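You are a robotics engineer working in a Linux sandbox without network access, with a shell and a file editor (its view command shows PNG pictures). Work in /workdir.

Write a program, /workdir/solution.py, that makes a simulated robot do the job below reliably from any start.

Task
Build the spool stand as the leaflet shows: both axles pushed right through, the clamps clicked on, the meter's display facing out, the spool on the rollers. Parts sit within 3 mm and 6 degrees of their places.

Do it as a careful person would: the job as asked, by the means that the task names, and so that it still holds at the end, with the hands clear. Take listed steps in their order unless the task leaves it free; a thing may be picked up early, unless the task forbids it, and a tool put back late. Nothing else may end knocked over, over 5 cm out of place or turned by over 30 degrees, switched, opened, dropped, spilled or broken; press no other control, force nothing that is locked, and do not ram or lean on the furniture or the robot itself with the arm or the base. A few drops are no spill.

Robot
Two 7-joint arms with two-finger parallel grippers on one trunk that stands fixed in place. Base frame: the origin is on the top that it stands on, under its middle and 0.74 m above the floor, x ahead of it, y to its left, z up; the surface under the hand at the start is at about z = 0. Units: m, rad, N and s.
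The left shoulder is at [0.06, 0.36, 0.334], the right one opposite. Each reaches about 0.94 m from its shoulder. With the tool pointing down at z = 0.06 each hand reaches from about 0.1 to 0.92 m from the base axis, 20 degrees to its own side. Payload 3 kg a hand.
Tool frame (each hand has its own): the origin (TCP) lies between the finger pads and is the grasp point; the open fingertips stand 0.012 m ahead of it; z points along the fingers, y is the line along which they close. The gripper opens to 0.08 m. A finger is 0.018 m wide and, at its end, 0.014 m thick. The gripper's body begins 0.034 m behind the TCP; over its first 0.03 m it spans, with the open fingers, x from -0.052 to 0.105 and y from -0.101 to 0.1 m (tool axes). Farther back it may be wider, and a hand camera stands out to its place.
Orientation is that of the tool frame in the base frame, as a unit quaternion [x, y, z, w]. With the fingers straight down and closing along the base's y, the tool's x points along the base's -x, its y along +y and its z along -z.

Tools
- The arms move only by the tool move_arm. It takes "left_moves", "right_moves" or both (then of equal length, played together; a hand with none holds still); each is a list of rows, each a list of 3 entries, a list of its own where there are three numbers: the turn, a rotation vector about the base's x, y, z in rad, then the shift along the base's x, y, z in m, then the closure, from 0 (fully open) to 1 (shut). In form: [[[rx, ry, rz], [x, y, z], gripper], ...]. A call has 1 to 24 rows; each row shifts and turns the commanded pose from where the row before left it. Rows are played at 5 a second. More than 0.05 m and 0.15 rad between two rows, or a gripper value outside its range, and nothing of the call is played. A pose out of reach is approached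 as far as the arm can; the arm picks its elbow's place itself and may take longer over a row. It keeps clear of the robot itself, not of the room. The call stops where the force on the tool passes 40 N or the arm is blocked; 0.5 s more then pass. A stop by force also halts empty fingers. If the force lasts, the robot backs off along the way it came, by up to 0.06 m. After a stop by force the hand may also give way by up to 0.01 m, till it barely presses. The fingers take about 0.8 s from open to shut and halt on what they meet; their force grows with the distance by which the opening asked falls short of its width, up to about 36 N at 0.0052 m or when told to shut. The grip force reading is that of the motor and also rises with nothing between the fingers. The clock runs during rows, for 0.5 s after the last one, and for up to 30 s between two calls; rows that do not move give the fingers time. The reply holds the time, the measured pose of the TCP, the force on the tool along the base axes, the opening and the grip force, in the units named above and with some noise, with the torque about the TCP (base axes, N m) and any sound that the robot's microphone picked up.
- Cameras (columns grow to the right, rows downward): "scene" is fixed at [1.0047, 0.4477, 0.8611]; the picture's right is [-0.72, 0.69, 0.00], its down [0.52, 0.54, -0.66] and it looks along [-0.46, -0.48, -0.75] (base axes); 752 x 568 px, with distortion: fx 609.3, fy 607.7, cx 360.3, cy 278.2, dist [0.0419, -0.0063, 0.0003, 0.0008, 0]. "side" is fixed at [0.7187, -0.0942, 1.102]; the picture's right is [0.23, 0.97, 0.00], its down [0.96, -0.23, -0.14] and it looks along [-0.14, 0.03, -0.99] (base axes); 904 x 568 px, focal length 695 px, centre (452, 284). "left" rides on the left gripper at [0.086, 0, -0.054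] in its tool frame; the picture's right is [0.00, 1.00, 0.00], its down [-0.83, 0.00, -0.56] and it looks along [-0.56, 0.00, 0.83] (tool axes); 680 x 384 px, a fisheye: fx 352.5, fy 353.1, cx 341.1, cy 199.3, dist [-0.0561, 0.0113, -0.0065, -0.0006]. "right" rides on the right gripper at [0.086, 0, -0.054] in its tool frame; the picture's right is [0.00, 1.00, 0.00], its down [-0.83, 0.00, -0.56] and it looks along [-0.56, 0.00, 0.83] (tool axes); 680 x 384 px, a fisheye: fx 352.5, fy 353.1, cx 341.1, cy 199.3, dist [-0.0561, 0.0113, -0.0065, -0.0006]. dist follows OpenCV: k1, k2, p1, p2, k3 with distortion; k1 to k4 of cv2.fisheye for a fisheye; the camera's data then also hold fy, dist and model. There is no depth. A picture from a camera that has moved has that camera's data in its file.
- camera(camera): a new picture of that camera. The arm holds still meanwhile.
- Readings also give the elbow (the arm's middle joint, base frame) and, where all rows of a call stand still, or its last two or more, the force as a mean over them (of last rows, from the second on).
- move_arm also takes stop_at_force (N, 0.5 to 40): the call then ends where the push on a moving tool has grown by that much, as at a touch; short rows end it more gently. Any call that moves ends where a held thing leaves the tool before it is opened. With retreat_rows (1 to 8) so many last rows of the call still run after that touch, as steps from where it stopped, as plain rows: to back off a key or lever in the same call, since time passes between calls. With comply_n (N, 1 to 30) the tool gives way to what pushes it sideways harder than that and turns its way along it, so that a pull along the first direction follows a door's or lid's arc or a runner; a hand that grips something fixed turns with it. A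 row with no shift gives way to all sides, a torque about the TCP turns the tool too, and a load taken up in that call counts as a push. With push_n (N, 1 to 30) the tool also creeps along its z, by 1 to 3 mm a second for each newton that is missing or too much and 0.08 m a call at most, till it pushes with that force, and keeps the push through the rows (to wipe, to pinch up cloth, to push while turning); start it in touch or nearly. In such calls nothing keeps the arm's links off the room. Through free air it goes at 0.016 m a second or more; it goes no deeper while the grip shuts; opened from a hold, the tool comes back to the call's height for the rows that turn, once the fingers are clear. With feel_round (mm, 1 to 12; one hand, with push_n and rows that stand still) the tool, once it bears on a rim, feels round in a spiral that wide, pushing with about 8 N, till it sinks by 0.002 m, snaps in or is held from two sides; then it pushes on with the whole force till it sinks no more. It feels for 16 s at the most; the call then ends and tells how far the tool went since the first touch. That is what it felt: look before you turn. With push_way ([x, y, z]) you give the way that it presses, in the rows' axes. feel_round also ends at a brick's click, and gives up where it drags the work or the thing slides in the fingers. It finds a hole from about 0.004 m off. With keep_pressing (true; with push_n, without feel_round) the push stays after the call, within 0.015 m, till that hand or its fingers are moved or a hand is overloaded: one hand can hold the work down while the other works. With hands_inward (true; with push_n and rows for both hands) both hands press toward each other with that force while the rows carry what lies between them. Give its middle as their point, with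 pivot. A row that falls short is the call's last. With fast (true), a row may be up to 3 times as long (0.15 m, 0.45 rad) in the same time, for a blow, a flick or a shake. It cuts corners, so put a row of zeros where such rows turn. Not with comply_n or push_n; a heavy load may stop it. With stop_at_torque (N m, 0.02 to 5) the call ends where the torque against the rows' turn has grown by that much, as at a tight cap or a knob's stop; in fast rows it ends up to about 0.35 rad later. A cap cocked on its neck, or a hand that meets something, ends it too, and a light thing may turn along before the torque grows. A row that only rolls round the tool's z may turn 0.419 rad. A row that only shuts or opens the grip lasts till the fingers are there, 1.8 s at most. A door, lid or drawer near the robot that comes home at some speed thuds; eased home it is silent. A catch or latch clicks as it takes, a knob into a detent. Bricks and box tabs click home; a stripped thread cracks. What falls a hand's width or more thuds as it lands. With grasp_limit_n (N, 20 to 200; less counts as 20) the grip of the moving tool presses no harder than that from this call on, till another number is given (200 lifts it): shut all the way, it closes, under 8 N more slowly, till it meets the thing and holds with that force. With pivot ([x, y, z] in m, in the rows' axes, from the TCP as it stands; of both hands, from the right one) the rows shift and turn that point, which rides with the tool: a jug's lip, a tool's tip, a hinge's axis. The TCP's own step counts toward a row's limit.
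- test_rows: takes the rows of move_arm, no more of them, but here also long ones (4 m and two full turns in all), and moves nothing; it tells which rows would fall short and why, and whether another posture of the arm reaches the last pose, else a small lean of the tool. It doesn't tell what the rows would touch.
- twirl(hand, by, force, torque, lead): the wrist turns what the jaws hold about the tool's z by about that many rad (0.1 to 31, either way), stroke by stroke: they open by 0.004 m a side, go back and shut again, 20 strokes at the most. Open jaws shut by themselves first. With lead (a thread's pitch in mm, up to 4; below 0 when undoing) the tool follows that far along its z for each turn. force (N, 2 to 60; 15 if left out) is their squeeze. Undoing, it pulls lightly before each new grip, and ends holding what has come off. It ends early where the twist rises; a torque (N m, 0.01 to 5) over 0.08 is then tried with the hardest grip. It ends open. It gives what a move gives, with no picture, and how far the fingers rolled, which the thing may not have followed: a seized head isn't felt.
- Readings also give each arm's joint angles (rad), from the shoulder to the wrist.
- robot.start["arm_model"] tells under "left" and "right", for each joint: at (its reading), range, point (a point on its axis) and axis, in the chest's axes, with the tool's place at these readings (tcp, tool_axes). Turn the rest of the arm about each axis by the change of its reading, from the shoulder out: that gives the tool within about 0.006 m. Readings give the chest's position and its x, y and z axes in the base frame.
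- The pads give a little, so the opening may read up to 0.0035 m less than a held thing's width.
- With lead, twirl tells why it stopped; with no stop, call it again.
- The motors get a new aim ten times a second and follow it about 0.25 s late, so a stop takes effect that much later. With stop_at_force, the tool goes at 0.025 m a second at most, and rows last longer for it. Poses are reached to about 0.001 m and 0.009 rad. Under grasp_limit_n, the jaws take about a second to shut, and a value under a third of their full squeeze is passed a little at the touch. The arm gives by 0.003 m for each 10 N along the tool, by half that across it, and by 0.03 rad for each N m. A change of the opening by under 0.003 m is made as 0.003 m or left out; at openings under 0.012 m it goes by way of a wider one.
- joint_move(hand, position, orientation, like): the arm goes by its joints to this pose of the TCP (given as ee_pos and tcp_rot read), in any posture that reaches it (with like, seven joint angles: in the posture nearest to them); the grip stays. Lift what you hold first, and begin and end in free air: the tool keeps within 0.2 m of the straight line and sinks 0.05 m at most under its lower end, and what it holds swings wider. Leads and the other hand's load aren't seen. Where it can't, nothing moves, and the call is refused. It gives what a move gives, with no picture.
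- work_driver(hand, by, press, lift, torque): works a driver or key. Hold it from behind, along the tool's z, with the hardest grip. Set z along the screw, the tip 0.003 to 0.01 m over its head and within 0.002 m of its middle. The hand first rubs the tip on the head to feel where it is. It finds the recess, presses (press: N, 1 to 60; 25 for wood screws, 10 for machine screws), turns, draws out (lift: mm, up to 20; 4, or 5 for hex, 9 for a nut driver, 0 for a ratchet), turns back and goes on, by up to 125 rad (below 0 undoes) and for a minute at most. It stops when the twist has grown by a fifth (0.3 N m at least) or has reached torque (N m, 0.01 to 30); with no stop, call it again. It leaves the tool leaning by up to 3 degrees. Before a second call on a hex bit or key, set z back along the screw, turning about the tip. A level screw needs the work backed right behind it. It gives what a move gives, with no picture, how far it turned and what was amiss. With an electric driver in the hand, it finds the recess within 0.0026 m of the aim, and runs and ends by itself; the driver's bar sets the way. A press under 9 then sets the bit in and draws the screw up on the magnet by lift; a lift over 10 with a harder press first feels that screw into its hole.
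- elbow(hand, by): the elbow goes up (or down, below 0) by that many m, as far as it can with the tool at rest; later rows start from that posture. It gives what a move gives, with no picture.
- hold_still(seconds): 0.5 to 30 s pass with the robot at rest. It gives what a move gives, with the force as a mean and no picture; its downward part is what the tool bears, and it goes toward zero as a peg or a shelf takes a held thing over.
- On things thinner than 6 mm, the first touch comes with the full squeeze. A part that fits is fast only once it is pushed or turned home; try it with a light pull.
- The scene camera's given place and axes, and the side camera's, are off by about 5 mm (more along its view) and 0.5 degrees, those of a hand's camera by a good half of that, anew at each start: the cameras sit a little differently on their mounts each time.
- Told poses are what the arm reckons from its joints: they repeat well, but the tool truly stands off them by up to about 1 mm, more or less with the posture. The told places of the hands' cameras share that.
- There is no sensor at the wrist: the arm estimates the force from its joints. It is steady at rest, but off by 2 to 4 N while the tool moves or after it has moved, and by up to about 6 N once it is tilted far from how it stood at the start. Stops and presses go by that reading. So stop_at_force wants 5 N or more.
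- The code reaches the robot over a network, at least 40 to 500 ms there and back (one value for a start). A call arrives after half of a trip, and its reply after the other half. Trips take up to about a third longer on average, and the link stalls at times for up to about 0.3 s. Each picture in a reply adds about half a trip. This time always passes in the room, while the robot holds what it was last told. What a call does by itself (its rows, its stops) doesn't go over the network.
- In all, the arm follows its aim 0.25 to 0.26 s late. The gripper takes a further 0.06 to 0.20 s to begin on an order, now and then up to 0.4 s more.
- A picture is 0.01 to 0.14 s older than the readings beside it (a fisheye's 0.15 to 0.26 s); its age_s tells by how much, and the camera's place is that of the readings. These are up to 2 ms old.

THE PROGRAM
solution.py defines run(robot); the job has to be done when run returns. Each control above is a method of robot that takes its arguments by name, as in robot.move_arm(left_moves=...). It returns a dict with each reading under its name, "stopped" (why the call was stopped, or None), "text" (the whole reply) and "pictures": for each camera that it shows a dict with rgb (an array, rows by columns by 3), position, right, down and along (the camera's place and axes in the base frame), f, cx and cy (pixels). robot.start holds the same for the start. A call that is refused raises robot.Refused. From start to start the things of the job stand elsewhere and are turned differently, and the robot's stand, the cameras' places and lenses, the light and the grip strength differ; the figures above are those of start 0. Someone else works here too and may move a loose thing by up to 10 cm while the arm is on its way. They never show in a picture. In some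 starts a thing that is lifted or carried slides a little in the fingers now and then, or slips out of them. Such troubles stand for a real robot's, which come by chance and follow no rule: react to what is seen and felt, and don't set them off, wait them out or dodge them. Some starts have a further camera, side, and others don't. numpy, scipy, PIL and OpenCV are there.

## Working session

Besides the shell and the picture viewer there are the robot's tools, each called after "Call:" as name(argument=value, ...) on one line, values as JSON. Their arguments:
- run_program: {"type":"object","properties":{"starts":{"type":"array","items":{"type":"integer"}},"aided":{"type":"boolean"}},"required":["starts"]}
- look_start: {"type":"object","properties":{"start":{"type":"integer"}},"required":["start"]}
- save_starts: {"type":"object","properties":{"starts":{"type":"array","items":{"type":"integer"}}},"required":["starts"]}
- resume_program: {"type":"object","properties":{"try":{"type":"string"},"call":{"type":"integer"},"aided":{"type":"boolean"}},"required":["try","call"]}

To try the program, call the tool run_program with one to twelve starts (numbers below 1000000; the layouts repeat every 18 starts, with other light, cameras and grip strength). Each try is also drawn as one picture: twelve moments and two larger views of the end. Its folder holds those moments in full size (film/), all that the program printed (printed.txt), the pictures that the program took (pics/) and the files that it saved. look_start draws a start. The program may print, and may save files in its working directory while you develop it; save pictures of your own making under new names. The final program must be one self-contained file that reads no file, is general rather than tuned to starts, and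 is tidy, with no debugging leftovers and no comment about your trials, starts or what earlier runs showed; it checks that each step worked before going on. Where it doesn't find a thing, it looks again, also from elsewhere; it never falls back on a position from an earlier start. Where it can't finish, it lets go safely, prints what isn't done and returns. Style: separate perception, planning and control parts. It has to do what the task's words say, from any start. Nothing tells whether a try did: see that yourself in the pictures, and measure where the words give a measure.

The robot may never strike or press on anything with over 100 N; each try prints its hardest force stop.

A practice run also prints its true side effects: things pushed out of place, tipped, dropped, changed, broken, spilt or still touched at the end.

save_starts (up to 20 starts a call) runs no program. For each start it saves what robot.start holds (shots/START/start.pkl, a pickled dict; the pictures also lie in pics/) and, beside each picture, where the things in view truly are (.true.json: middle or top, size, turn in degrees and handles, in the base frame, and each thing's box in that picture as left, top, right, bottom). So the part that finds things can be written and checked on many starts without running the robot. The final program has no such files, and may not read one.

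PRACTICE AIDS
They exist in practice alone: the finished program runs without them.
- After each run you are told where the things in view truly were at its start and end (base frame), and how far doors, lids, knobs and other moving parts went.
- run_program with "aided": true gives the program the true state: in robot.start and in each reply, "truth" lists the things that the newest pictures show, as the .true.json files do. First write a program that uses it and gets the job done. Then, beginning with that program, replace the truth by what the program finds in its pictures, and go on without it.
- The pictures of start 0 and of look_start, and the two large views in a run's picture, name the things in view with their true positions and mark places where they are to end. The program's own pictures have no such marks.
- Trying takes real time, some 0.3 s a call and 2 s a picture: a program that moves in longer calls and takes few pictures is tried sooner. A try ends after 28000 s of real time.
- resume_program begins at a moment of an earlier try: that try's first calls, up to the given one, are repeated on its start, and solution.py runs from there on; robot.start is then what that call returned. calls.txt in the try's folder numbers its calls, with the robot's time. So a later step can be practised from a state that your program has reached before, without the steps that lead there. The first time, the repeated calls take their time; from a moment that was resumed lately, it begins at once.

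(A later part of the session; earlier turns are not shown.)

```bash
cd /workdir; wc -l src/*; cat src/90_job.py
```

```text
   258 src/10_geometry.py
   221 src/20_kit.py
   130 src/30_camera.py
   225 src/40_search.py
   353 src/50_scene.py
    72 src/60_kinematics.py
   339 src/70_planning.py
   168 src/80_control.py
   412 src/90_job.py
  2178 total


# ---------------------------------------------------------------------------------------------
# The job
# ---------------------------------------------------------------------------------------------

# Where on the board the hands look to see all of the bench.
SURVEY = [(-0.09, 0.05), (0.08, 0.17), (-0.09, 0.29), (0.08, 0.41),
          (0.08, -0.41), (-0.09, -0.29), (0.08, -0.17), (-0.09, -0.05)]
# By how many mm a part is set off its reckoned way, try after try, after each look; then it is gripped anew.
NUDGES = np.array([[(0, 0), (0, 1.2), (0, -1.2), (1.2, 0), (-1.2, 0)],
                   [(0, 0), (1.3, 1.3), (-1.3, -1.3), (1.3, -1.3), (-1.3, 1.3)]])
# How high over the bench a hand travels: with a load, which may slip, and without one.
LOW, HIGH = 0.028, 0.15
# How many moves a step may take before the job is given up.
PATIENCE = 14


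class Job:
    def __init__(self, robot):
        self.robot = robot
        self.arms = [Arm(robot, side) for side in ("left", "right")]
        self.scene = Scene([Picture(data) for data in robot.start["pictures"].values()])
        self.vain_hunts = dict.fromkeys(KINDS, 0)

    def other(self, arm):
        return self.arms[arm is self.arms[0]]

    def go(self, arm, goal, floor=LOW, wait=2, onward=()):
        """Takes a hand to a pose over whatever is in the way, if it could then go on through some more poses.

        If it is hindered, it backs off toward the middle.
        """
        obstacles = self.scene.obstacles()
        postures, strains = arm.chain.postures(goal[None], obstacles)
        if not np.isfinite(strains[0]):
            raise Trouble(f"the {arm.side} arm can't reach there")
        route = plan_route(arm, goal, postures[0], obstacles, floor)
        try:
            arm.rehearse([*route, *onward])
            arm.play(route, wait=wait)
        except Blocked:
            arm.chain.jams.append(postures[0])
            arm.shift(0.05 * unit(carry(self.scene.board, 0.4 * Z) - arm.aim[:3, 3]), step=0.02)
            raise
        if abs(arm.joints[2]) > abs(postures[0, 2]) + 0.3:
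            arm.raise_elbow()

    def park(self, arm):
        """Clears a hand away to its own side."""
        if not arm.parked:
            self.go(arm, make_pose((0.48, 0.42 if arm.side == "left" else -0.40, 0.33), DOWN), HIGH, wait=0)
            arm.parked = True

    # Looking

    def look_at(self, target, far, arms=None, **wishes):
        """A picture of a point from above, by an empty hand."""
        arms = [arm for arm in arms or self.arms if not arm.load]
        arm, pose = plan_view(arms, target, far, self.scene.obstacles(), **wishes)
        self.park(self.other(arm))
        self.go(arm, pose, HIGH)
        return arm.look()

    def survey(self):
        """Looks the bench over with both hands, and finds out how their cameras sit."""
        shots = {arm: [(self.robot.start["pictures"][arm.side], tool_at_start(self.robot, arm.side))] for arm in self.arms}
        for x, y in SURVEY:
            target = carry(self.scene.board, (x, y, 0))
            for arm in self.arms[::1 if y > 0 else -1]:
                try:
                    _, pose = plan_view([arm], target, 0.41, self.scene.obstacles(), lowest=0.28)
                except Trouble:
                    continue
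                self.park(self.other(arm))
                arm.opening = WIDEST
                self.go(arm, pose, HIGH)
                shots[arm].append((arm.photograph(), arm.pose))
                break
        pictures = []
        for arm in self.arms:
            arm.mount = find_mount(shots[arm])
            NOTE("mount", None, arm.mount, 0, arm.side)
            pictures += [Picture(data, arm.mount, [Body(fingers_shape(WIDEST), tool)]) for data, tool in shots[arm][1:]]
        self.scene.search_all(pictures)
        return pictures

    def look_round(self, place, far, count):
        """Pictures of a place from different sides."""
        pictures = []
        with contextlib.suppress(Trouble):
            for _ in range(count):
                pictures.append(self.look_at(place, far, unlike=pictures))
        return pictures

    def overviews(self, kind):
        """Ever more pictures of where such parts were last, and then of the whole bench; each time with how many
        places in them are worth a closer look."""
        for part in [part for part in self.scene.lost if part.kind is kind][:-3:-1]:
            pictures = []
            for sides in np.outer(SIGNS, self.scene.board[:3, 1]), np.outer(SIGNS, self.scene.board[:3, 0]):
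                for side in sides:
                    with contextlib.suppress(Trouble):
                        pictures.append(self.look_at(part.middle * (1, 1, 0) + 0.03 * Z, 0.33, sides=[side]))
                yield pictures, 2
        yield self.survey(), 5

    def hunt(self, kind):
        """Looks for a missing part, and takes a close look at whatever might be it."""
        scene, missing, seen = self.scene, self.scene.missing(kind), []
        for pictures, count in self.overviews(kind):
            places = likely_places(kind, scene.views(pictures), scene.board, count + len(seen)) if pictures else []
            places = [place for place in places if all(np.linalg.norm(place - other) > 0.025 for other in seen)]
            for place in places[:count]:
                if scene.missing(kind) == missing:
                    seen.append(place)
                    scene.search(kind, self.look_round(place, 0.2 + kind.shape.radius, 3), place)
            if scene.missing(kind) < missing:
                return
        self.vain_hunts[kind] += 1

    def find_stand(self, picture):
        """Finds the stand in a picture or, if it has moved out of that, in pictures from elsewhere."""
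        scene = self.scene
        if not scene.follow_stand([picture]):
            if not scene.search_stand([picture]):
                scene.search_stand(self.look_round(scene.base.middle, 0.35, 2))
            raise Trouble("the stand is not where it was")

    def see_display(self, meter, picture):
        """Looks at both faces of the meter, as far as they can be seen, until its display shows."""
        orient_meter(meter, picture, self.scene.bodies(meter))
        for facing in (meter.pose[:3, 0], -meter.pose[:3, 0]):
            if not meter.display_seen and abs(facing[2]) < 0.7:
                picture = self.look_at(meter.middle, 0.22, sides=[facing])
                self.scene.confirm(meter, [picture], 3)
                orient_meter(meter, picture, self.scene.bodies(meter))

    def show_display(self, arm):
        """Holds the meter up before the other hand's camera, to see which way round it is."""
        meter, viewer = arm.load, self.other(arm)
        for side, spin in itertools.product((1, -1), turns(X, 4)):
            view = view_pose(METER.shape.middle, 0.2, spin @ turn(swing(SIGHT, -side * X)))
            meeting = plan_meeting(arm, arm.grasp, viewer, Grasp(view, None), meter.shape, self.scene)
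            if meeting is not None and not meter.display_seen:
                self.go(arm, meeting @ arm.grasp.pose)
                self.measure_grasp(arm, arm.look())
                self.come_up(viewer, meeting @ view)
                picture, hand = viewer.look(), arm.bodies(arm.pose)[:1]
                meter.pose, found = fit_edges(meter, [picture], hand, (4, 1.5, 4, 1, 3, 1), arm.pose)
                NOTE("shown", meter, meter.pose, found, 0)
                if found > 0.4:
                    orient_meter(meter, picture, hand)
                    arm.grasp = Grasp(invert(meter.pose) @ arm.pose, arm.grasp.grip)
                self.draw_away(viewer)
        if not meter.display_seen:
            raise Trouble("the meter's display is not to be seen")

    def inspect(self, part, step, pictures=()):
        """Takes a part as seated if one of two pictures from different sides shows it so; tells whether one does."""
        scene, pictures = self.scene, list(pictures)
        for count in range(2):
            if count == len(pictures):
                seat, sides = scene.seat(step), [scene.base.pose[:3, :3] @ side for side in step.shows_from]
                pictures.append(self.look_at(carry(seat, part.shape.middle), 0.2 + part.shape.radius, unlike=pictures, sides=sides))
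            self.find_stand(pictures[count])
            if scene.fit_seated(part, step, pictures[count]) and self.is_fast(step):
                scene.put(part, step)
                return True
        return False

    # Handling

    def plan_pick(self, part, step):
        """The reach to pick a part up with: to seat it at once or, failing that, to get it into another grasp."""
        picks, seats = pick_reaches(self.arms, part, self.scene), seat_reaches(self.arms, part, step, self.scene)
        return (plan_direct(picks, seats) or len(part.rests) < 3 and plan_by_board(picks, seats, part, self.scene)
                or (plan_handover(picks, seats, part.shape, self.scene) or [easiest(picks)])[0])

    def look_over(self, part, step):
        """A picture of a part from the side on which a jaw will touch it, if that can be told."""
        far, picture = 0.22 + part.shape.radius, None
        if reach := self.plan_pick(part, step):
            with contextlib.suppress(Trouble):
                picture = self.look_at(part.middle, far, [reach.arm], sides=np.outer(SIGNS, reach.tool[:3, 1]), lowest=HIGH)
        picture = picture or self.look_at(part.middle, far, lowest=HIGH)
        self.scene.confirm(part, [picture], 4)
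        part.pose = squared(part.kind, part.pose, self.scene.board)
        return picture

    def fetch(self, step):
        """Picks up the nearest part for a step, or else whatever lies in the way of that."""
        scene = self.scene
        if scene.missing(step.kind) and self.inspect(Part(step.kind.shape, scene.seat(step), step.kind), step):
            return
        if scene.missing(step.kind) and self.vain_hunts[step.kind] < (1 if scene.loose(step.kind) else 3):
            self.hunt(step.kind)
        if not scene.loose(step.kind):
            raise Trouble(f"no {step.kind.name} is to be seen")
        part = min(scene.loose(step.kind), key=lambda part: distance(part.pose, scene.seat(step)))
        if not self.pick_up(part, step):
            other = in_the_way(self.arms, part, scene)
            if not (other and self.pick_up(other, self.open_steps(other.kind)[0])):
                raise Trouble(f"there is no way to take hold of the {part.kind.name}")

    def pick_up(self, part, step):
        """Picks a part up, unless it turns out to sit in one of its places; tells whether there was a way."""
        scene, overview = self.scene, self.look_over(part, step)
        if part.kind is METER:
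            self.see_display(part, overview)
        for other in self.open_steps(part.kind):
            if scene.in_place(part, other) and self.is_fast(other):
                scene.put(part, other)
                return True
        reach = self.plan_pick(part, step)
        if not reach:
            return False
        arm, planned = reach.arm, part.pose
        self.park(self.other(arm))
        arm.opening = reach.opening
        self.go(arm, backed(reach.tool, 0.045), HIGH if arm.parked else LOW,
                onward=[reach.tool, moved(reach.tool, scene.way_out(part))])
        scene.confirm(part, [overview, arm.look()], 2.5)
        if distance(planned, part.pose) > 8 * MM:
            raise Trouble(f"the {part.kind.name} has moved")
        way_out = scene.way_out(part)
        arm.take(part, reach.grasp, reach.site.twist)
        arm.shift(way_out, step=0.008)
        return True

    def set_down(self, arm, seats=None):
        """Lowers the load on to the board and lets it go, if there is a place for it; tells whether there was."""
        reach = plan_rest(arm, arm.load, arm.grasp, self.scene, seats)
        if reach:
            self.go(arm, moved(reach.tool, 0.03 * Z))
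            arm.shift(-0.018 * Z, step=0.01)
            arm.shift(-0.015 * Z, step=1.5 * MM, touch=6)
            arm.load.rests += (arm.load.middle,)
            arm.let_go(reach.opening)
        return bool(reach)

    def lay_aside(self, arm):
        if not self.set_down(arm):
            raise Trouble("there is no place to put it down")

    def regrip(self, arm, step):
        """Gets the load out of a grasp that does not serve: by way of the board, or of the other hand."""
        seats = seat_reaches(self.arms, arm.load, step, self.scene)
        if not (len(arm.load.rests) < 3 and self.set_down(arm, seats) or self.hand_over(arm, seats)):
            self.lay_aside(arm)

    def come_up(self, arm, goal):
        """Brings a hand to the other one, along its fingers."""
        self.go(arm, backed(goal, 0.075), HIGH, wait=0)
        arm.play([goal], step=0.02, wait=2)

    def draw_away(self, arm):
        arm.shift(-0.075 * arm.aim[:3, 2], step=0.03)
        self.park(arm)

    def hand_over(self, giver, seats):
        """Passes a part to the other hand, if that one can take it in a way to seat it; tells whether it could."""
        part, taker = giver.load, self.other(giver)
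        plan = plan_handover([Reach(giver, giver.grasp, giver.pose, 0.0, None)], seats, part.shape, self.scene)
        if not plan:
            return False
        _, reach, meeting = plan
        self.go(giver, meeting @ giver.grasp.pose)
        if self.measure_grasp(giver, giver.look()) > 2.5 * MM:
            raise Trouble(f"the {part.kind.name} has slid in the hand")
        taker.opening = opening_for(reach.grasp.grip.width, 6)
        self.come_up(taker, backed(part.pose @ reach.grasp.pose, 0.045))
        try:
            part.pose, found = fit_edges(part, [taker.look()], giver.bodies(giver.pose)[:1], (2, 2, 2, 1, 1, 1))
            NOTE("hand", part, part.pose, found, 0)
            taker.take(part, reach.grasp)
        except Trouble:
            self.draw_away(taker)
            raise
        giver.load = None
        giver.let_go(opening_for(giver.grasp.grip.width, 6))
        self.draw_away(giver)
        return True

    def measure_grasp(self, arm, picture):
        """Finds a hand's load in its own picture; gives how far that is from where it was thought to be."""
        part, before = arm.load, arm.load.corners
        self.scene.fit_load(part, picture, arm.pose)
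        arm.grasp = Grasp(invert(part.pose) @ arm.pose, arm.grasp.grip)
        return np.linalg.norm(part.corners - before, axis=1).max()

    def take_bearings(self, arm):
        """Finds the stand and the hand's load in one picture."""
        picture = arm.look()
        self.find_stand(picture)
        self.measure_grasp(arm, picture)

    def line_up(self, arm, step):
        """Holds a part over its place; gives the reach that seats it, or None if the hand's grasp has none."""
        for count in range(5):
            reach = plan_seat(arm, step, self.scene)
            view = reach and moved(reach.tool, step.rise * Z)
            if not reach or count and distance(view, arm.pose) < 8 * MM and angle(view, arm.pose) < 5 * DEG:
                return reach
            self.go(arm, view)
            self.take_bearings(arm)
        raise Trouble("the part does not stay put in the hand")

    def insert(self, arm, step, reach):
        """Takes a part into its place; if it does not go in, it is drawn out again."""
        part, axes = arm.load, self.scene.base.pose[:3, :3]
        way = axes @ step.way
        entry = moved(reach.tool, -way * (step.depth - step.drop + 2) * MM)
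        over = moved(entry, (arm.aim - entry)[2, 3] * Z)
        arm.play([over, moved(entry, -way * 3 * MM)], step=0.02, wait=1)
        for nudge in NUDGES[arm.misses] @ (axes[:, 0], np.cross(way, axes[:, 0])) * MM:
            arm.settle(moved(entry, nudge), way, 0.6 * MM)
            outside = arm.aim
            arrived = arm.push(reach.tool, way, step)
            if arrived and self.followed(arm, step):
                if step.clicks:
                    arm.press()
                if self.is_fast(step):
                    return self.release(arm, step, reach.opening)
            arm.play([outside], step=0.008, wait=1)
            if arrived:
                break
        arm.misses += 1
        arm.play([over], step=0.02)
        raise Trouble(f"the {part.kind.name} did not go in")

    def followed(self, arm, step):
        """Whether a part has gone into its place with the hand, and has not been pushed back between the pads."""
        picture = arm.look()
        self.scene.follow_stand([picture])
        self.scene.fit_load(arm.load, picture, arm.pose)
        return self.scene.in_place(arm.load, step, step.drop + step.slack / 2)

    def is_fast(self, step):
        """Whether a step's click has been heard, if it needs one."""
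        return not step.clicks or sum(arm.snaps for arm in self.arms) > sum(part.step.clicks for part in self.scene.seated)

    def release(self, arm, step, opening):
        """Lets a part go in its place, and sees that it sits there."""
        part = arm.load
        arm.let_go(opening)
        if not self.inspect(part, step, [arm.look()]):
            raise Trouble(f"the {part.kind.name} does not sit in its place")

    def advance(self, step):
        """Makes the next move that a step needs, from how things stand."""
        arm = next((arm for arm in self.arms if arm.load), None)
        if arm:
            self.park(self.other(arm))
        if not self.scene.base:
            self.hunt(BASE)
        elif not arm:
            self.fetch(step)
        elif arm.load.kind is not step.kind:
            self.lay_aside(arm)
        elif not arm.load.oriented:
            self.show_display(arm)
        elif arm.misses < len(NUDGES) and (reach := self.line_up(arm, step)):
            self.insert(arm, step, reach)
        else:
            self.regrip(arm, step)

    def done(self, step):
        return any(part.step is step for part in self.scene.parts)

    def open_steps(self, kind):
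        return [step for step in STEPS if step.kind is kind and not self.done(step)]

    def carry_out(self, step):
        for _ in range(PATIENCE):
            try:
                self.advance(step)
            except Trouble as trouble:
                print(f"{step.kind.name}: {trouble}")
                NOTE("trouble", None, None, 0, str(trouble))
                if isinstance(trouble, Slip):
                    self.scene.forget(trouble.part)
            if self.done(step):
                return
        raise Trouble(f"the {step.kind.name} could not be put in")

    def build(self):
        self.survey()
        for kind in filter(self.scene.missing, KINDS):
            self.hunt(kind)
        for step in STEPS:
            while not self.done(step):
                self.carry_out(step)

    def stand_back(self):
        """Puts down what is held, and takes the hands away."""
        for arm in sorted(self.arms, key=lambda arm: bool(arm.load)):
            for _ in range(3):
                with contextlib.suppress(Trouble):
                    if arm.load:
                        self.set_down(arm)
                    self.park(arm)


def run(robot):
    job = Job(robot)
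    try:
        job.build()
    except Trouble as trouble:
        print(f"Stopped: {trouble}. Not done:", ", ".join(step.kind.name for step in STEPS if not job.done(step)))
    finally:
        job.stand_back()
```

```bash
cd /workdir; cat src/50_scene.py
```

```text
# ---------------------------------------------------------------------------------------------
# Perception: what is where
# ---------------------------------------------------------------------------------------------

# How far a held part may have slid (mm across and along the fingers) and swung (degrees), and how much better it
# must then fit the picture.
SLIDES = [(1, 1, 0.3, 0.0), (1.2, 1.5, 1.5, 0.04), (1, 7, 0.5, 0.08), (2, 5, 4, 0.11), (9, 9, 18, 0.2)]


DBG = 0
NOTE = lambda *a: None
def find_mount(shots):
    """How a hand's camera sits off its told place, from pictures of its open jaws and the tool's poses."""
    pictures = [Picture(data) for data, _ in shots]
    for picture, (_, tool) in zip(pictures, shots):
        picture.pose = invert(tool) @ picture.pose
    pads, _ = fit_edges(Body(PADS, np.eye(4)), pictures, [Body(BETWEEN_PADS, np.eye(4))], (2.5, 2.5, 2.5, .1, .1, .1))
    return invert(pictures[0].pose) @ invert(pads) @ pictures[0].pose


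@dataclass(eq=False)
class Part(Body):
    kind: Kind
    step: Step = None
    held: bool = False
    display_seen: bool = False
    missed: tuple = ()
    rests: tuple = ()

    @property
    def oriented(self):
        """Whether it is known which way round the part is."""
        return self.display_seen or self.kind is not METER


def levelled(kind, pose, within, rests=None):
    """The pose set level if it is close to a way of lying on level ground, else None."""
    ups = [pose[:3, :3] @ alike @ unit(rest) for alike in kind.alike for rest in rests or kind.rests]
    tilt = swing(highest((up[2], up) for up in ups), Z)
    return moved(pose, rotation=tilt, about=carry(pose, kind.shape.middle)) if np.linalg.norm(tilt) < within else None


def nearest_alike(kind, pose, wanted):
    """Of the poses in which a part looks and fits as in a given one, the one turned least from `wanted`."""
    return highest((np.trace(wanted[:3, :3].T @ pose[:3, :3] @ alike), pose @ make_pose(rotation=alike))
                   for alike in kind.alike)


def askew(kind, pose, wanted):
    """The rotation vector by which a part is turned from a pose; a round part's turn about its axis doesn't count."""
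    pose = nearest_alike(kind, pose, wanted)
    return swing(wanted[:3, 1], pose[:3, 1]) if kind.round else turn_between(wanted, pose)


def squared(kind, pose, board):
    """A pose in which a round part's free turn about its axis is set by the board's axes."""
    axis = pose[:3, 1]
    across = unit(np.cross(axis, board[:3, 1] if abs(axis[2]) > 0.7 else Z))
    return make_pose(pose[:3, 3], np.column_stack([across, axis, np.cross(across, axis)])) if kind.round else pose


def display_contrast(pose, picture, others):
    """How much brighter a picture shows the meter's display than the frame round it; 0 if it shows too little."""
    face = np.roll(flat_grid(np.arange(-23, 24), np.arange(1, 32), 6.9), 1, -1).reshape(-1, 3) * MM
    lit = (np.abs(face - DISPLAY[1]) < DISPLAY[2]).all(1)
    face = carry(pose, face)
    shown = picture.shows(face, others)
    if pose[:3, 0] @ unit(picture.eye - face.mean(0)) < 0.25 or min((shown & lit).sum(), (shown & ~lit).sum()) < 100:
        return 0.0
    light = np.log(sample(picture.rgb, picture.project(face[None]))[0, :, 1] + 5)
    return float(light[shown & lit].mean() - light[shown & ~lit].mean())


def orient_meter(meter, picture, others):
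    """Turns the meter's pose the way round in which a picture shows its display, if it does."""
    middle = METER.shape.middle * (0, 1, 1)
    poses = [meter.pose @ make_pose(middle - flip @ middle, flip) for flip in both_ends(turns(X, 2))]
    contrasts = [display_contrast(pose, picture, others) for pose in poses]
    NOTE("display", meter, meter.pose, max(contrasts), contrasts)
    if max(contrasts) > 0.3:
        meter.pose, meter.display_seen = poses[np.argmax(contrasts)], True
    elif meter.pose[2, 0] > 0.8:
        meter.pose = poses[1]


class Scene:
    """The bench and the parts on it, as the pictures have shown them."""

    def __init__(self, pictures):
        self.board = find_board(pictures)
        self.leaflet = []
        self.parts = []
        self.lost = []
        self.refuted = []

    @property
    def cradles(self):
        return [Body(shape, self.board @ make_pose(place[:3, 3] * (1, 1, 0))) for _, shape, place in CRADLES]

    @property
    def base(self):
        return next((part for part in self.parts if part.kind is BASE), None)

    @property
    def seated(self):
        return [part for part in self.parts if part.step]

    def loose(self, kind):
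        return [part for part in self.parts if part.kind is kind and not part.step]

    def missing(self, kind):
        """How many parts of a kind have not been found."""
        return (kind is BASE) + sum(step.kind is kind for step in STEPS) - sum(part.kind is kind for part in self.parts)

    def bodies(self, *without):
        fixtures = [Body(LABEL, self.board), Body(WALL, self.board), Body(TRUNK, np.eye(4)), *self.cradles]
        return [body for body in (*fixtures, *self.leaflet, *self.parts) if body not in without]

    def obstacles(self, *without):
        """What a hand has to keep clear of."""
        held = [part for part in self.parts if part.held]
        return [Body(BOARD, self.board), *self.bodies(*without, *held)]

    def ground(self, point):
        return BOARD_TOP * covers(BOARD, self.board, point)

    def views(self, pictures, part=None):
        """The pictures' evidence about a known part, or about things that are not known yet."""
        for picture in pictures:
            if picture.classes is None:
                picture.classes = classify(picture, self.board)
        return [Evidence(picture, self.bodies(part), part is None) for picture in pictures]

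    def quality(self, body, found, views):
        """How sure it is that a body is there, from its colours and the share of its edges found; sure over 0."""
        middle = body.middle
        in_reach = covers(BENCH, self.board, middle) and TRUNK.distance(middle[None])[0] > 0.04 and middle[0] > 0.05
        colours = standing_out(body, views) if in_reach else -1
        refuted = sum(body.shape is other.shape and distance(body.pose, other.pose) < 8 * MM for other in self.refuted)
        return min(colours - 0.15, found - 0.4) + (colours + found - 1) / 4 - 0.15 * refuted

    def unsupported(self, body):
        """By how much a body hangs in the air or sticks in other things."""
        return abs(clearance([body], self.obstacles(), 0.03))

    def matches(self, kind, place, views, tumbled):
        """Bodies of a kind near a place that fit the pictures, each with its quality."""
        poses = tumbled_poses(kind, place) if tumbled else resting_poses(kind, place, self.ground(place), kind.rests)
        for pose in match_colours(kind, poses, views, tumbled):
            if standing_out(Body(kind.shape, pose), views) > -0.1:
                spread = (3, 3, 3, *(4 + 3 * tumbled,) * 3)
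                pose, found = self.fit(kind, pose, [view.picture for view in views], self.bodies(), spread)
                body = Body(kind.shape, pose)
                doubt = tumbled and 0.05 + 30 * max(0.0, self.unsupported(body) - 3 * MM)
                DBG and print(kind.name, tumbled, place, six(pose), "found %.2f col %.2f q %.2f doubt %.2f" % (found, standing_out(body, views), self.quality(body, found, views), doubt))
                yield self.quality(body, found, views) - doubt, body

    def candidates(self, kind, pictures, count, around=None):
        """Up to `count` poses of things of a kind that are not known yet: lying level, or round a place in any way."""
        views, scored, chosen = self.views(pictures), [], {}
        places = [(place, False) for place in likely_places(kind, views, self.board, 2 * count + 4, around)]
        if around is not None:
            places = places[:3] + [(place, True) for place in likely_places(kind, views, self.board, 2, around, True)]
        for place, tumbled in places:
            sure = [body for body, quality in chosen.items() if quality > 0.35 + 0.2 * tumbled]
            near = [view for view in views if view.picture.shows(place[None], view.known)[0] or tumbled]
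            near = sorted(near, key=lambda view: np.linalg.norm(view.picture.eye - place))[:3]
            if len(sure) >= count or not near or any(body.gap_to_points(place[None], 1) < 8 * MM for body in sure):
                continue
            scored += self.matches(kind, place, near, tumbled)
            chosen = {}
            for quality, body in sorted(scored, key=lambda pair: -pair[0]):
                if quality > 0 and len(chosen) < count and not any(body.overlaps(other) for other in chosen):
                    chosen[body] = quality
        DBG is None and print(kind.name[:3], np.array(list(chosen.values())), end=" ")
        for body, quality in chosen.items():
            NOTE("found", Part(kind.shape, body.pose, kind), body.pose, quality, around)
        return [body.pose for body in chosen]

    @staticmethod
    def fit(kind, pose, pictures, others, spread):
        pose, found = fit_edges(Body(kind.shape, pose), pictures, others, spread)
        level = levelled(kind, pose, 6 * DEG)
        if level is not None:
            level, found_level = fit_edges(Body(kind.shape, level), pictures, others, (1, 1, 1, 0.1, 0.1, 1))
            if found_level > found - 0.08:
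                return level, found_level
        return pose, found

    def search(self, kind, pictures, around=None):
        """Adds the parts of a kind that are still missing, as far as the pictures show them."""
        poses = self.candidates(kind, pictures, self.missing(kind), around) if self.missing(kind) and pictures else []
        self.parts += [Part(kind.shape, pose, kind) for pose in poses]
        return bool(poses)

    def search_stand(self, pictures):
        """Looks for the base, with all that sits in it, anywhere in the pictures."""
        stand, solids = [self.base, *self.seated], {}
        for part in stand:
            shift = np.array(part.step.place if part.step else 0) * MM
            for colour, group in part.shape.by_colour.items():
                solids.setdefault(colour, []).extend((axis, centre + shift, half) for axis, centre, half in group)
        self.parts = [part for part in self.parts if part not in stand]
        poses = self.candidates(Kind("stand", Shape(3.0, **solids), [Z], [np.eye(3)]), pictures, 1)
        self.parts += stand
        for pose in poses:
            self.move_stand(pose)
        return bool(poses)

    def search_leaflet(self, pictures):
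        self.leaflet = []
        for pose in self.candidates(FIGURE, pictures, 1):
            frame = make_pose(carry(pose, FIGURE.shape.middle))
            pose, _ = fit_edges(Body(SHEET, pose), pictures, self.bodies(), (4, 4, 1, 0.3, 0.3, 4), frame)
            self.leaflet = [Body(LEAFLET, pose)]

    def search_all(self, pictures):
        """Looks for everything that is missing, the most telling things first."""
        self.board, _ = fit_edges(Body(BOARD, self.board), pictures, self.parts, (5, 5, 0.1, 0.01, 0.01, 0.6))
        if not self.leaflet:
            self.search_leaflet(pictures)
        for kind in KINDS:
            self.search(kind, pictures)

    def forget(self, part):
        self.parts.remove(part)
        self.lost.append(part)

    def cradle_place(self, kind, pose, within):
        """The place in a cradle that a part is within so many mm and twice as many degrees of, or None."""
        for place in (self.board @ place for held, _, place in CRADLES if held is kind):
            if distance(place, pose) < within * MM and np.linalg.norm(askew(kind, pose, place)) < 2 * within * DEG:
                return place
        return None

    def bedded(self, kind, pose, eye):
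        """The pose set exactly into a cradle or on the ground, as seen from an eye, if it is close to that."""
        place = self.cradle_place(kind, pose, 9)
        if place is not None:
            poses = [(moved(pose, rotation=-askew(kind, pose, place)), (place - pose)[2, 3])]
        else:
            poses = [(level, max(self.ground(corner) - corner[2] for corner in Body(kind.shape, level).corners))
                     for rest in kind.rests if (level := levelled(kind, pose, 7 * DEG, [rest])) is not None]
        ray = carry(pose, kind.shape.middle) - eye
        poses = [(-rise, moved(level, rise * ray / ray[2])) for level, rise in poses if -9 * MM < rise < 12 * MM]
        return highest(poses) if poses else None

    def confirm(self, part, pictures, spread):
        """Fits a loose part anew, from the last picture if it lies level; if it doesn't show there, it is forgotten."""
        others = self.bodies(part)
        pose, found = fit_edges(part, pictures, others, (spread,) * 6)
        sunk = min(corner[2] - self.ground(corner) for corner in Body(part.shape, pose).corners) < -3 * MM
        fits = [(found - 0.15 - 0.15 * sunk, (pose, found))]
        for start, share in ((pose, 0.5), (part.pose, 1)):
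            if (start := self.bedded(part.kind, start, pictures[-1].eye)) is not None:
                freedom = np.array([1, 1, 0, 0, 0, 1]) * spread * share + (0, 0, 0.2, 0.05, 0.05, 0)
                fit = fit_edges(Body(part.shape, start), pictures[-1:], others, freedom)
                fits.append((fit[1], fit))
        pose, found = highest(fits)
        colours = agreement(Body(part.shape, pose), self.views(pictures[-1:], part))
        NOTE("confirm", part, pose, found, (colours, pose is not fits[0][1][0]))
        if found < 0.45 or colours < 0.15:
            self.forget(part)
            self.refuted.append(part)
            raise Trouble(f"the {part.kind.name} is not where it was")
        part.pose, place = pose, self.cradle_place(part.kind, pose, 4)
        if place is not None:
            self.board = moved(self.board, (pose - place)[:3, 3] * (1, 1, 0))

    def seat(self, step):
        """The pose in which a step's part is to end."""
        place = np.array(step.place) * MM
        seat = self.base.pose @ make_pose(place)
        cheeks = [nearest_alike(CHEEK, part.pose, seat) @ make_pose(place - np.array(part.step.place) * MM)
                  for part in self.seated if part.kind is CHEEK and part.step.place[1] * place[1] >= 0]
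        if cheeks and any(step.follows):
            shift = np.mean([carry(invert(seat), cheek[:3, 3]) for cheek in cheeks], axis=0) * step.follows
            seat = moved(seat @ make_pose(shift), rotation=turn_between(seat, cheeks[0]) * Z * (len(cheeks) == 1))
        return seat

    def misfit(self, part, step):
        """How far a part is from its seat: in mm along the way that it goes in and across that, and in degrees."""
        seat = self.base.pose @ make_pose(np.array(step.place) * MM)
        offset = carry(invert(seat), part.pose[:3, 3]) / MM
        turned = np.linalg.norm(askew(part.kind, part.pose, seat)) / DEG
        return -offset @ step.way, np.linalg.norm(np.cross(offset, step.way)), turned

    def way_out(self, part):
        """The shift that frees a loose part: upward, but an axle whose tip is in the stand is drawn out."""
        for seat in (self.seat(step) for step in STEPS if step.kind is part.kind is AXLE):
            x, y, z = carry(invert(seat) @ part.pose, AXLE.shape.low * Y) / MM
            if np.hypot(x, z) < 7 and -60 < y < 44:
                return seat[:3, 1] * (50 - y) * MM
        return 0.02 * Z

    def move_stand(self, pose):
        before, self.base.pose = self.base.pose, levelled(BASE, pose, np.pi)
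        for part in self.seated:
            part.pose = self.base.pose @ invert(before) @ part.pose

    def follow_stand(self, pictures):
        """Fits the base anew, and the cheeks within their play; tells whether the pictures show it there."""
        base = self.base
        pose, found = fit_edges(base, pictures, self.bodies(base), (3, 3, 1.5, 0.2, 0.2, 2))
        NOTE("stand", base, pose, found, 0)
        if found < 0.5:
            return False
        self.move_stand(pose)
        for cheek in (part for part in self.seated if part.kind is CHEEK):
            seat = self.seat(cheek.step)
            pose, found = fit_edges(Body(cheek.shape, seat), pictures, self.bodies(cheek), (.7, .7, .1, .1, .1, .5))
            NOTE("cheek", cheek, pose, found, invert(seat) @ pose)
            cheek.pose = pose if found > 0.4 else cheek.pose
        return True

    def put(self, part, step):
        part.step, part.pose = step, nearest_alike(part.kind, self.seat(step), part.pose)
        self.parts = [other for other in self.parts if other is not part] + [part]

    def in_place(self, part, step, leeway=0.0):
        """Whether a part is in a step's place, give or take so many mm more than a picture can tell."""
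        along, across, turned = self.misfit(part, step)
        NOTE("misfit", part, part.pose, 0, (along, across, turned))
        return (abs(along + step.beyond / 2) < 4 + leeway and across < 4 + leeway / 3
                and turned < 4 + 0.07 / part.shape.radius and part.oriented)

    def fit_load(self, part, picture, tool):
        """Fits a held part anew; that it has slid or swung between the pads is believed only on clear evidence."""
        views = self.views([picture], part)
        for _ in range(2):
            fits, before = [], part.corners
            for across, along, swung, doubt in SLIDES:
                pose, found = fit_edges(part, [picture], self.bodies(part), (across, 0.4, along, 0.3, swung, 0.5), tool)
                body = Body(part.shape, pose)
                colours, stuck = agreement(body, views), body.gap([self.base], MM) < -2 * MM
                NOTE("load", part, pose, found, colours)
                fits.append((max(found, 0 if doubt else 0.4) + colours / 2 - doubt * (1 + 2 * stuck), pose))
            NOTE("held", part, highest(fits), int(np.argmax([f[0] for f in fits])), part.pose)
            part.pose = highest(fits)
            if np.linalg.norm(part.corners - before, axis=1).max() < 4 * MM:
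                break

    def fit_seated(self, part, step, picture):
        """Whether a picture shows a part in its place, and the meter with its display facing out."""
        others = self.bodies(part)
        part.pose = nearest_alike(part.kind, self.seat(step), part.pose)
        part.pose, found = fit_edges(part, [picture], others, (1.5, 1.5, 2, 1.5, 1.5, 1.5))
        part.display_seen = part.kind is METER and display_contrast(part.pose, picture, others) > 0.3
        colours = agreement(part, self.views([picture], part))
        NOTE("seated", part, part.pose, found, (colours, part.display_seen))
        return colours > 0 and found + colours > 1.2 and self.in_place(part, step)
```

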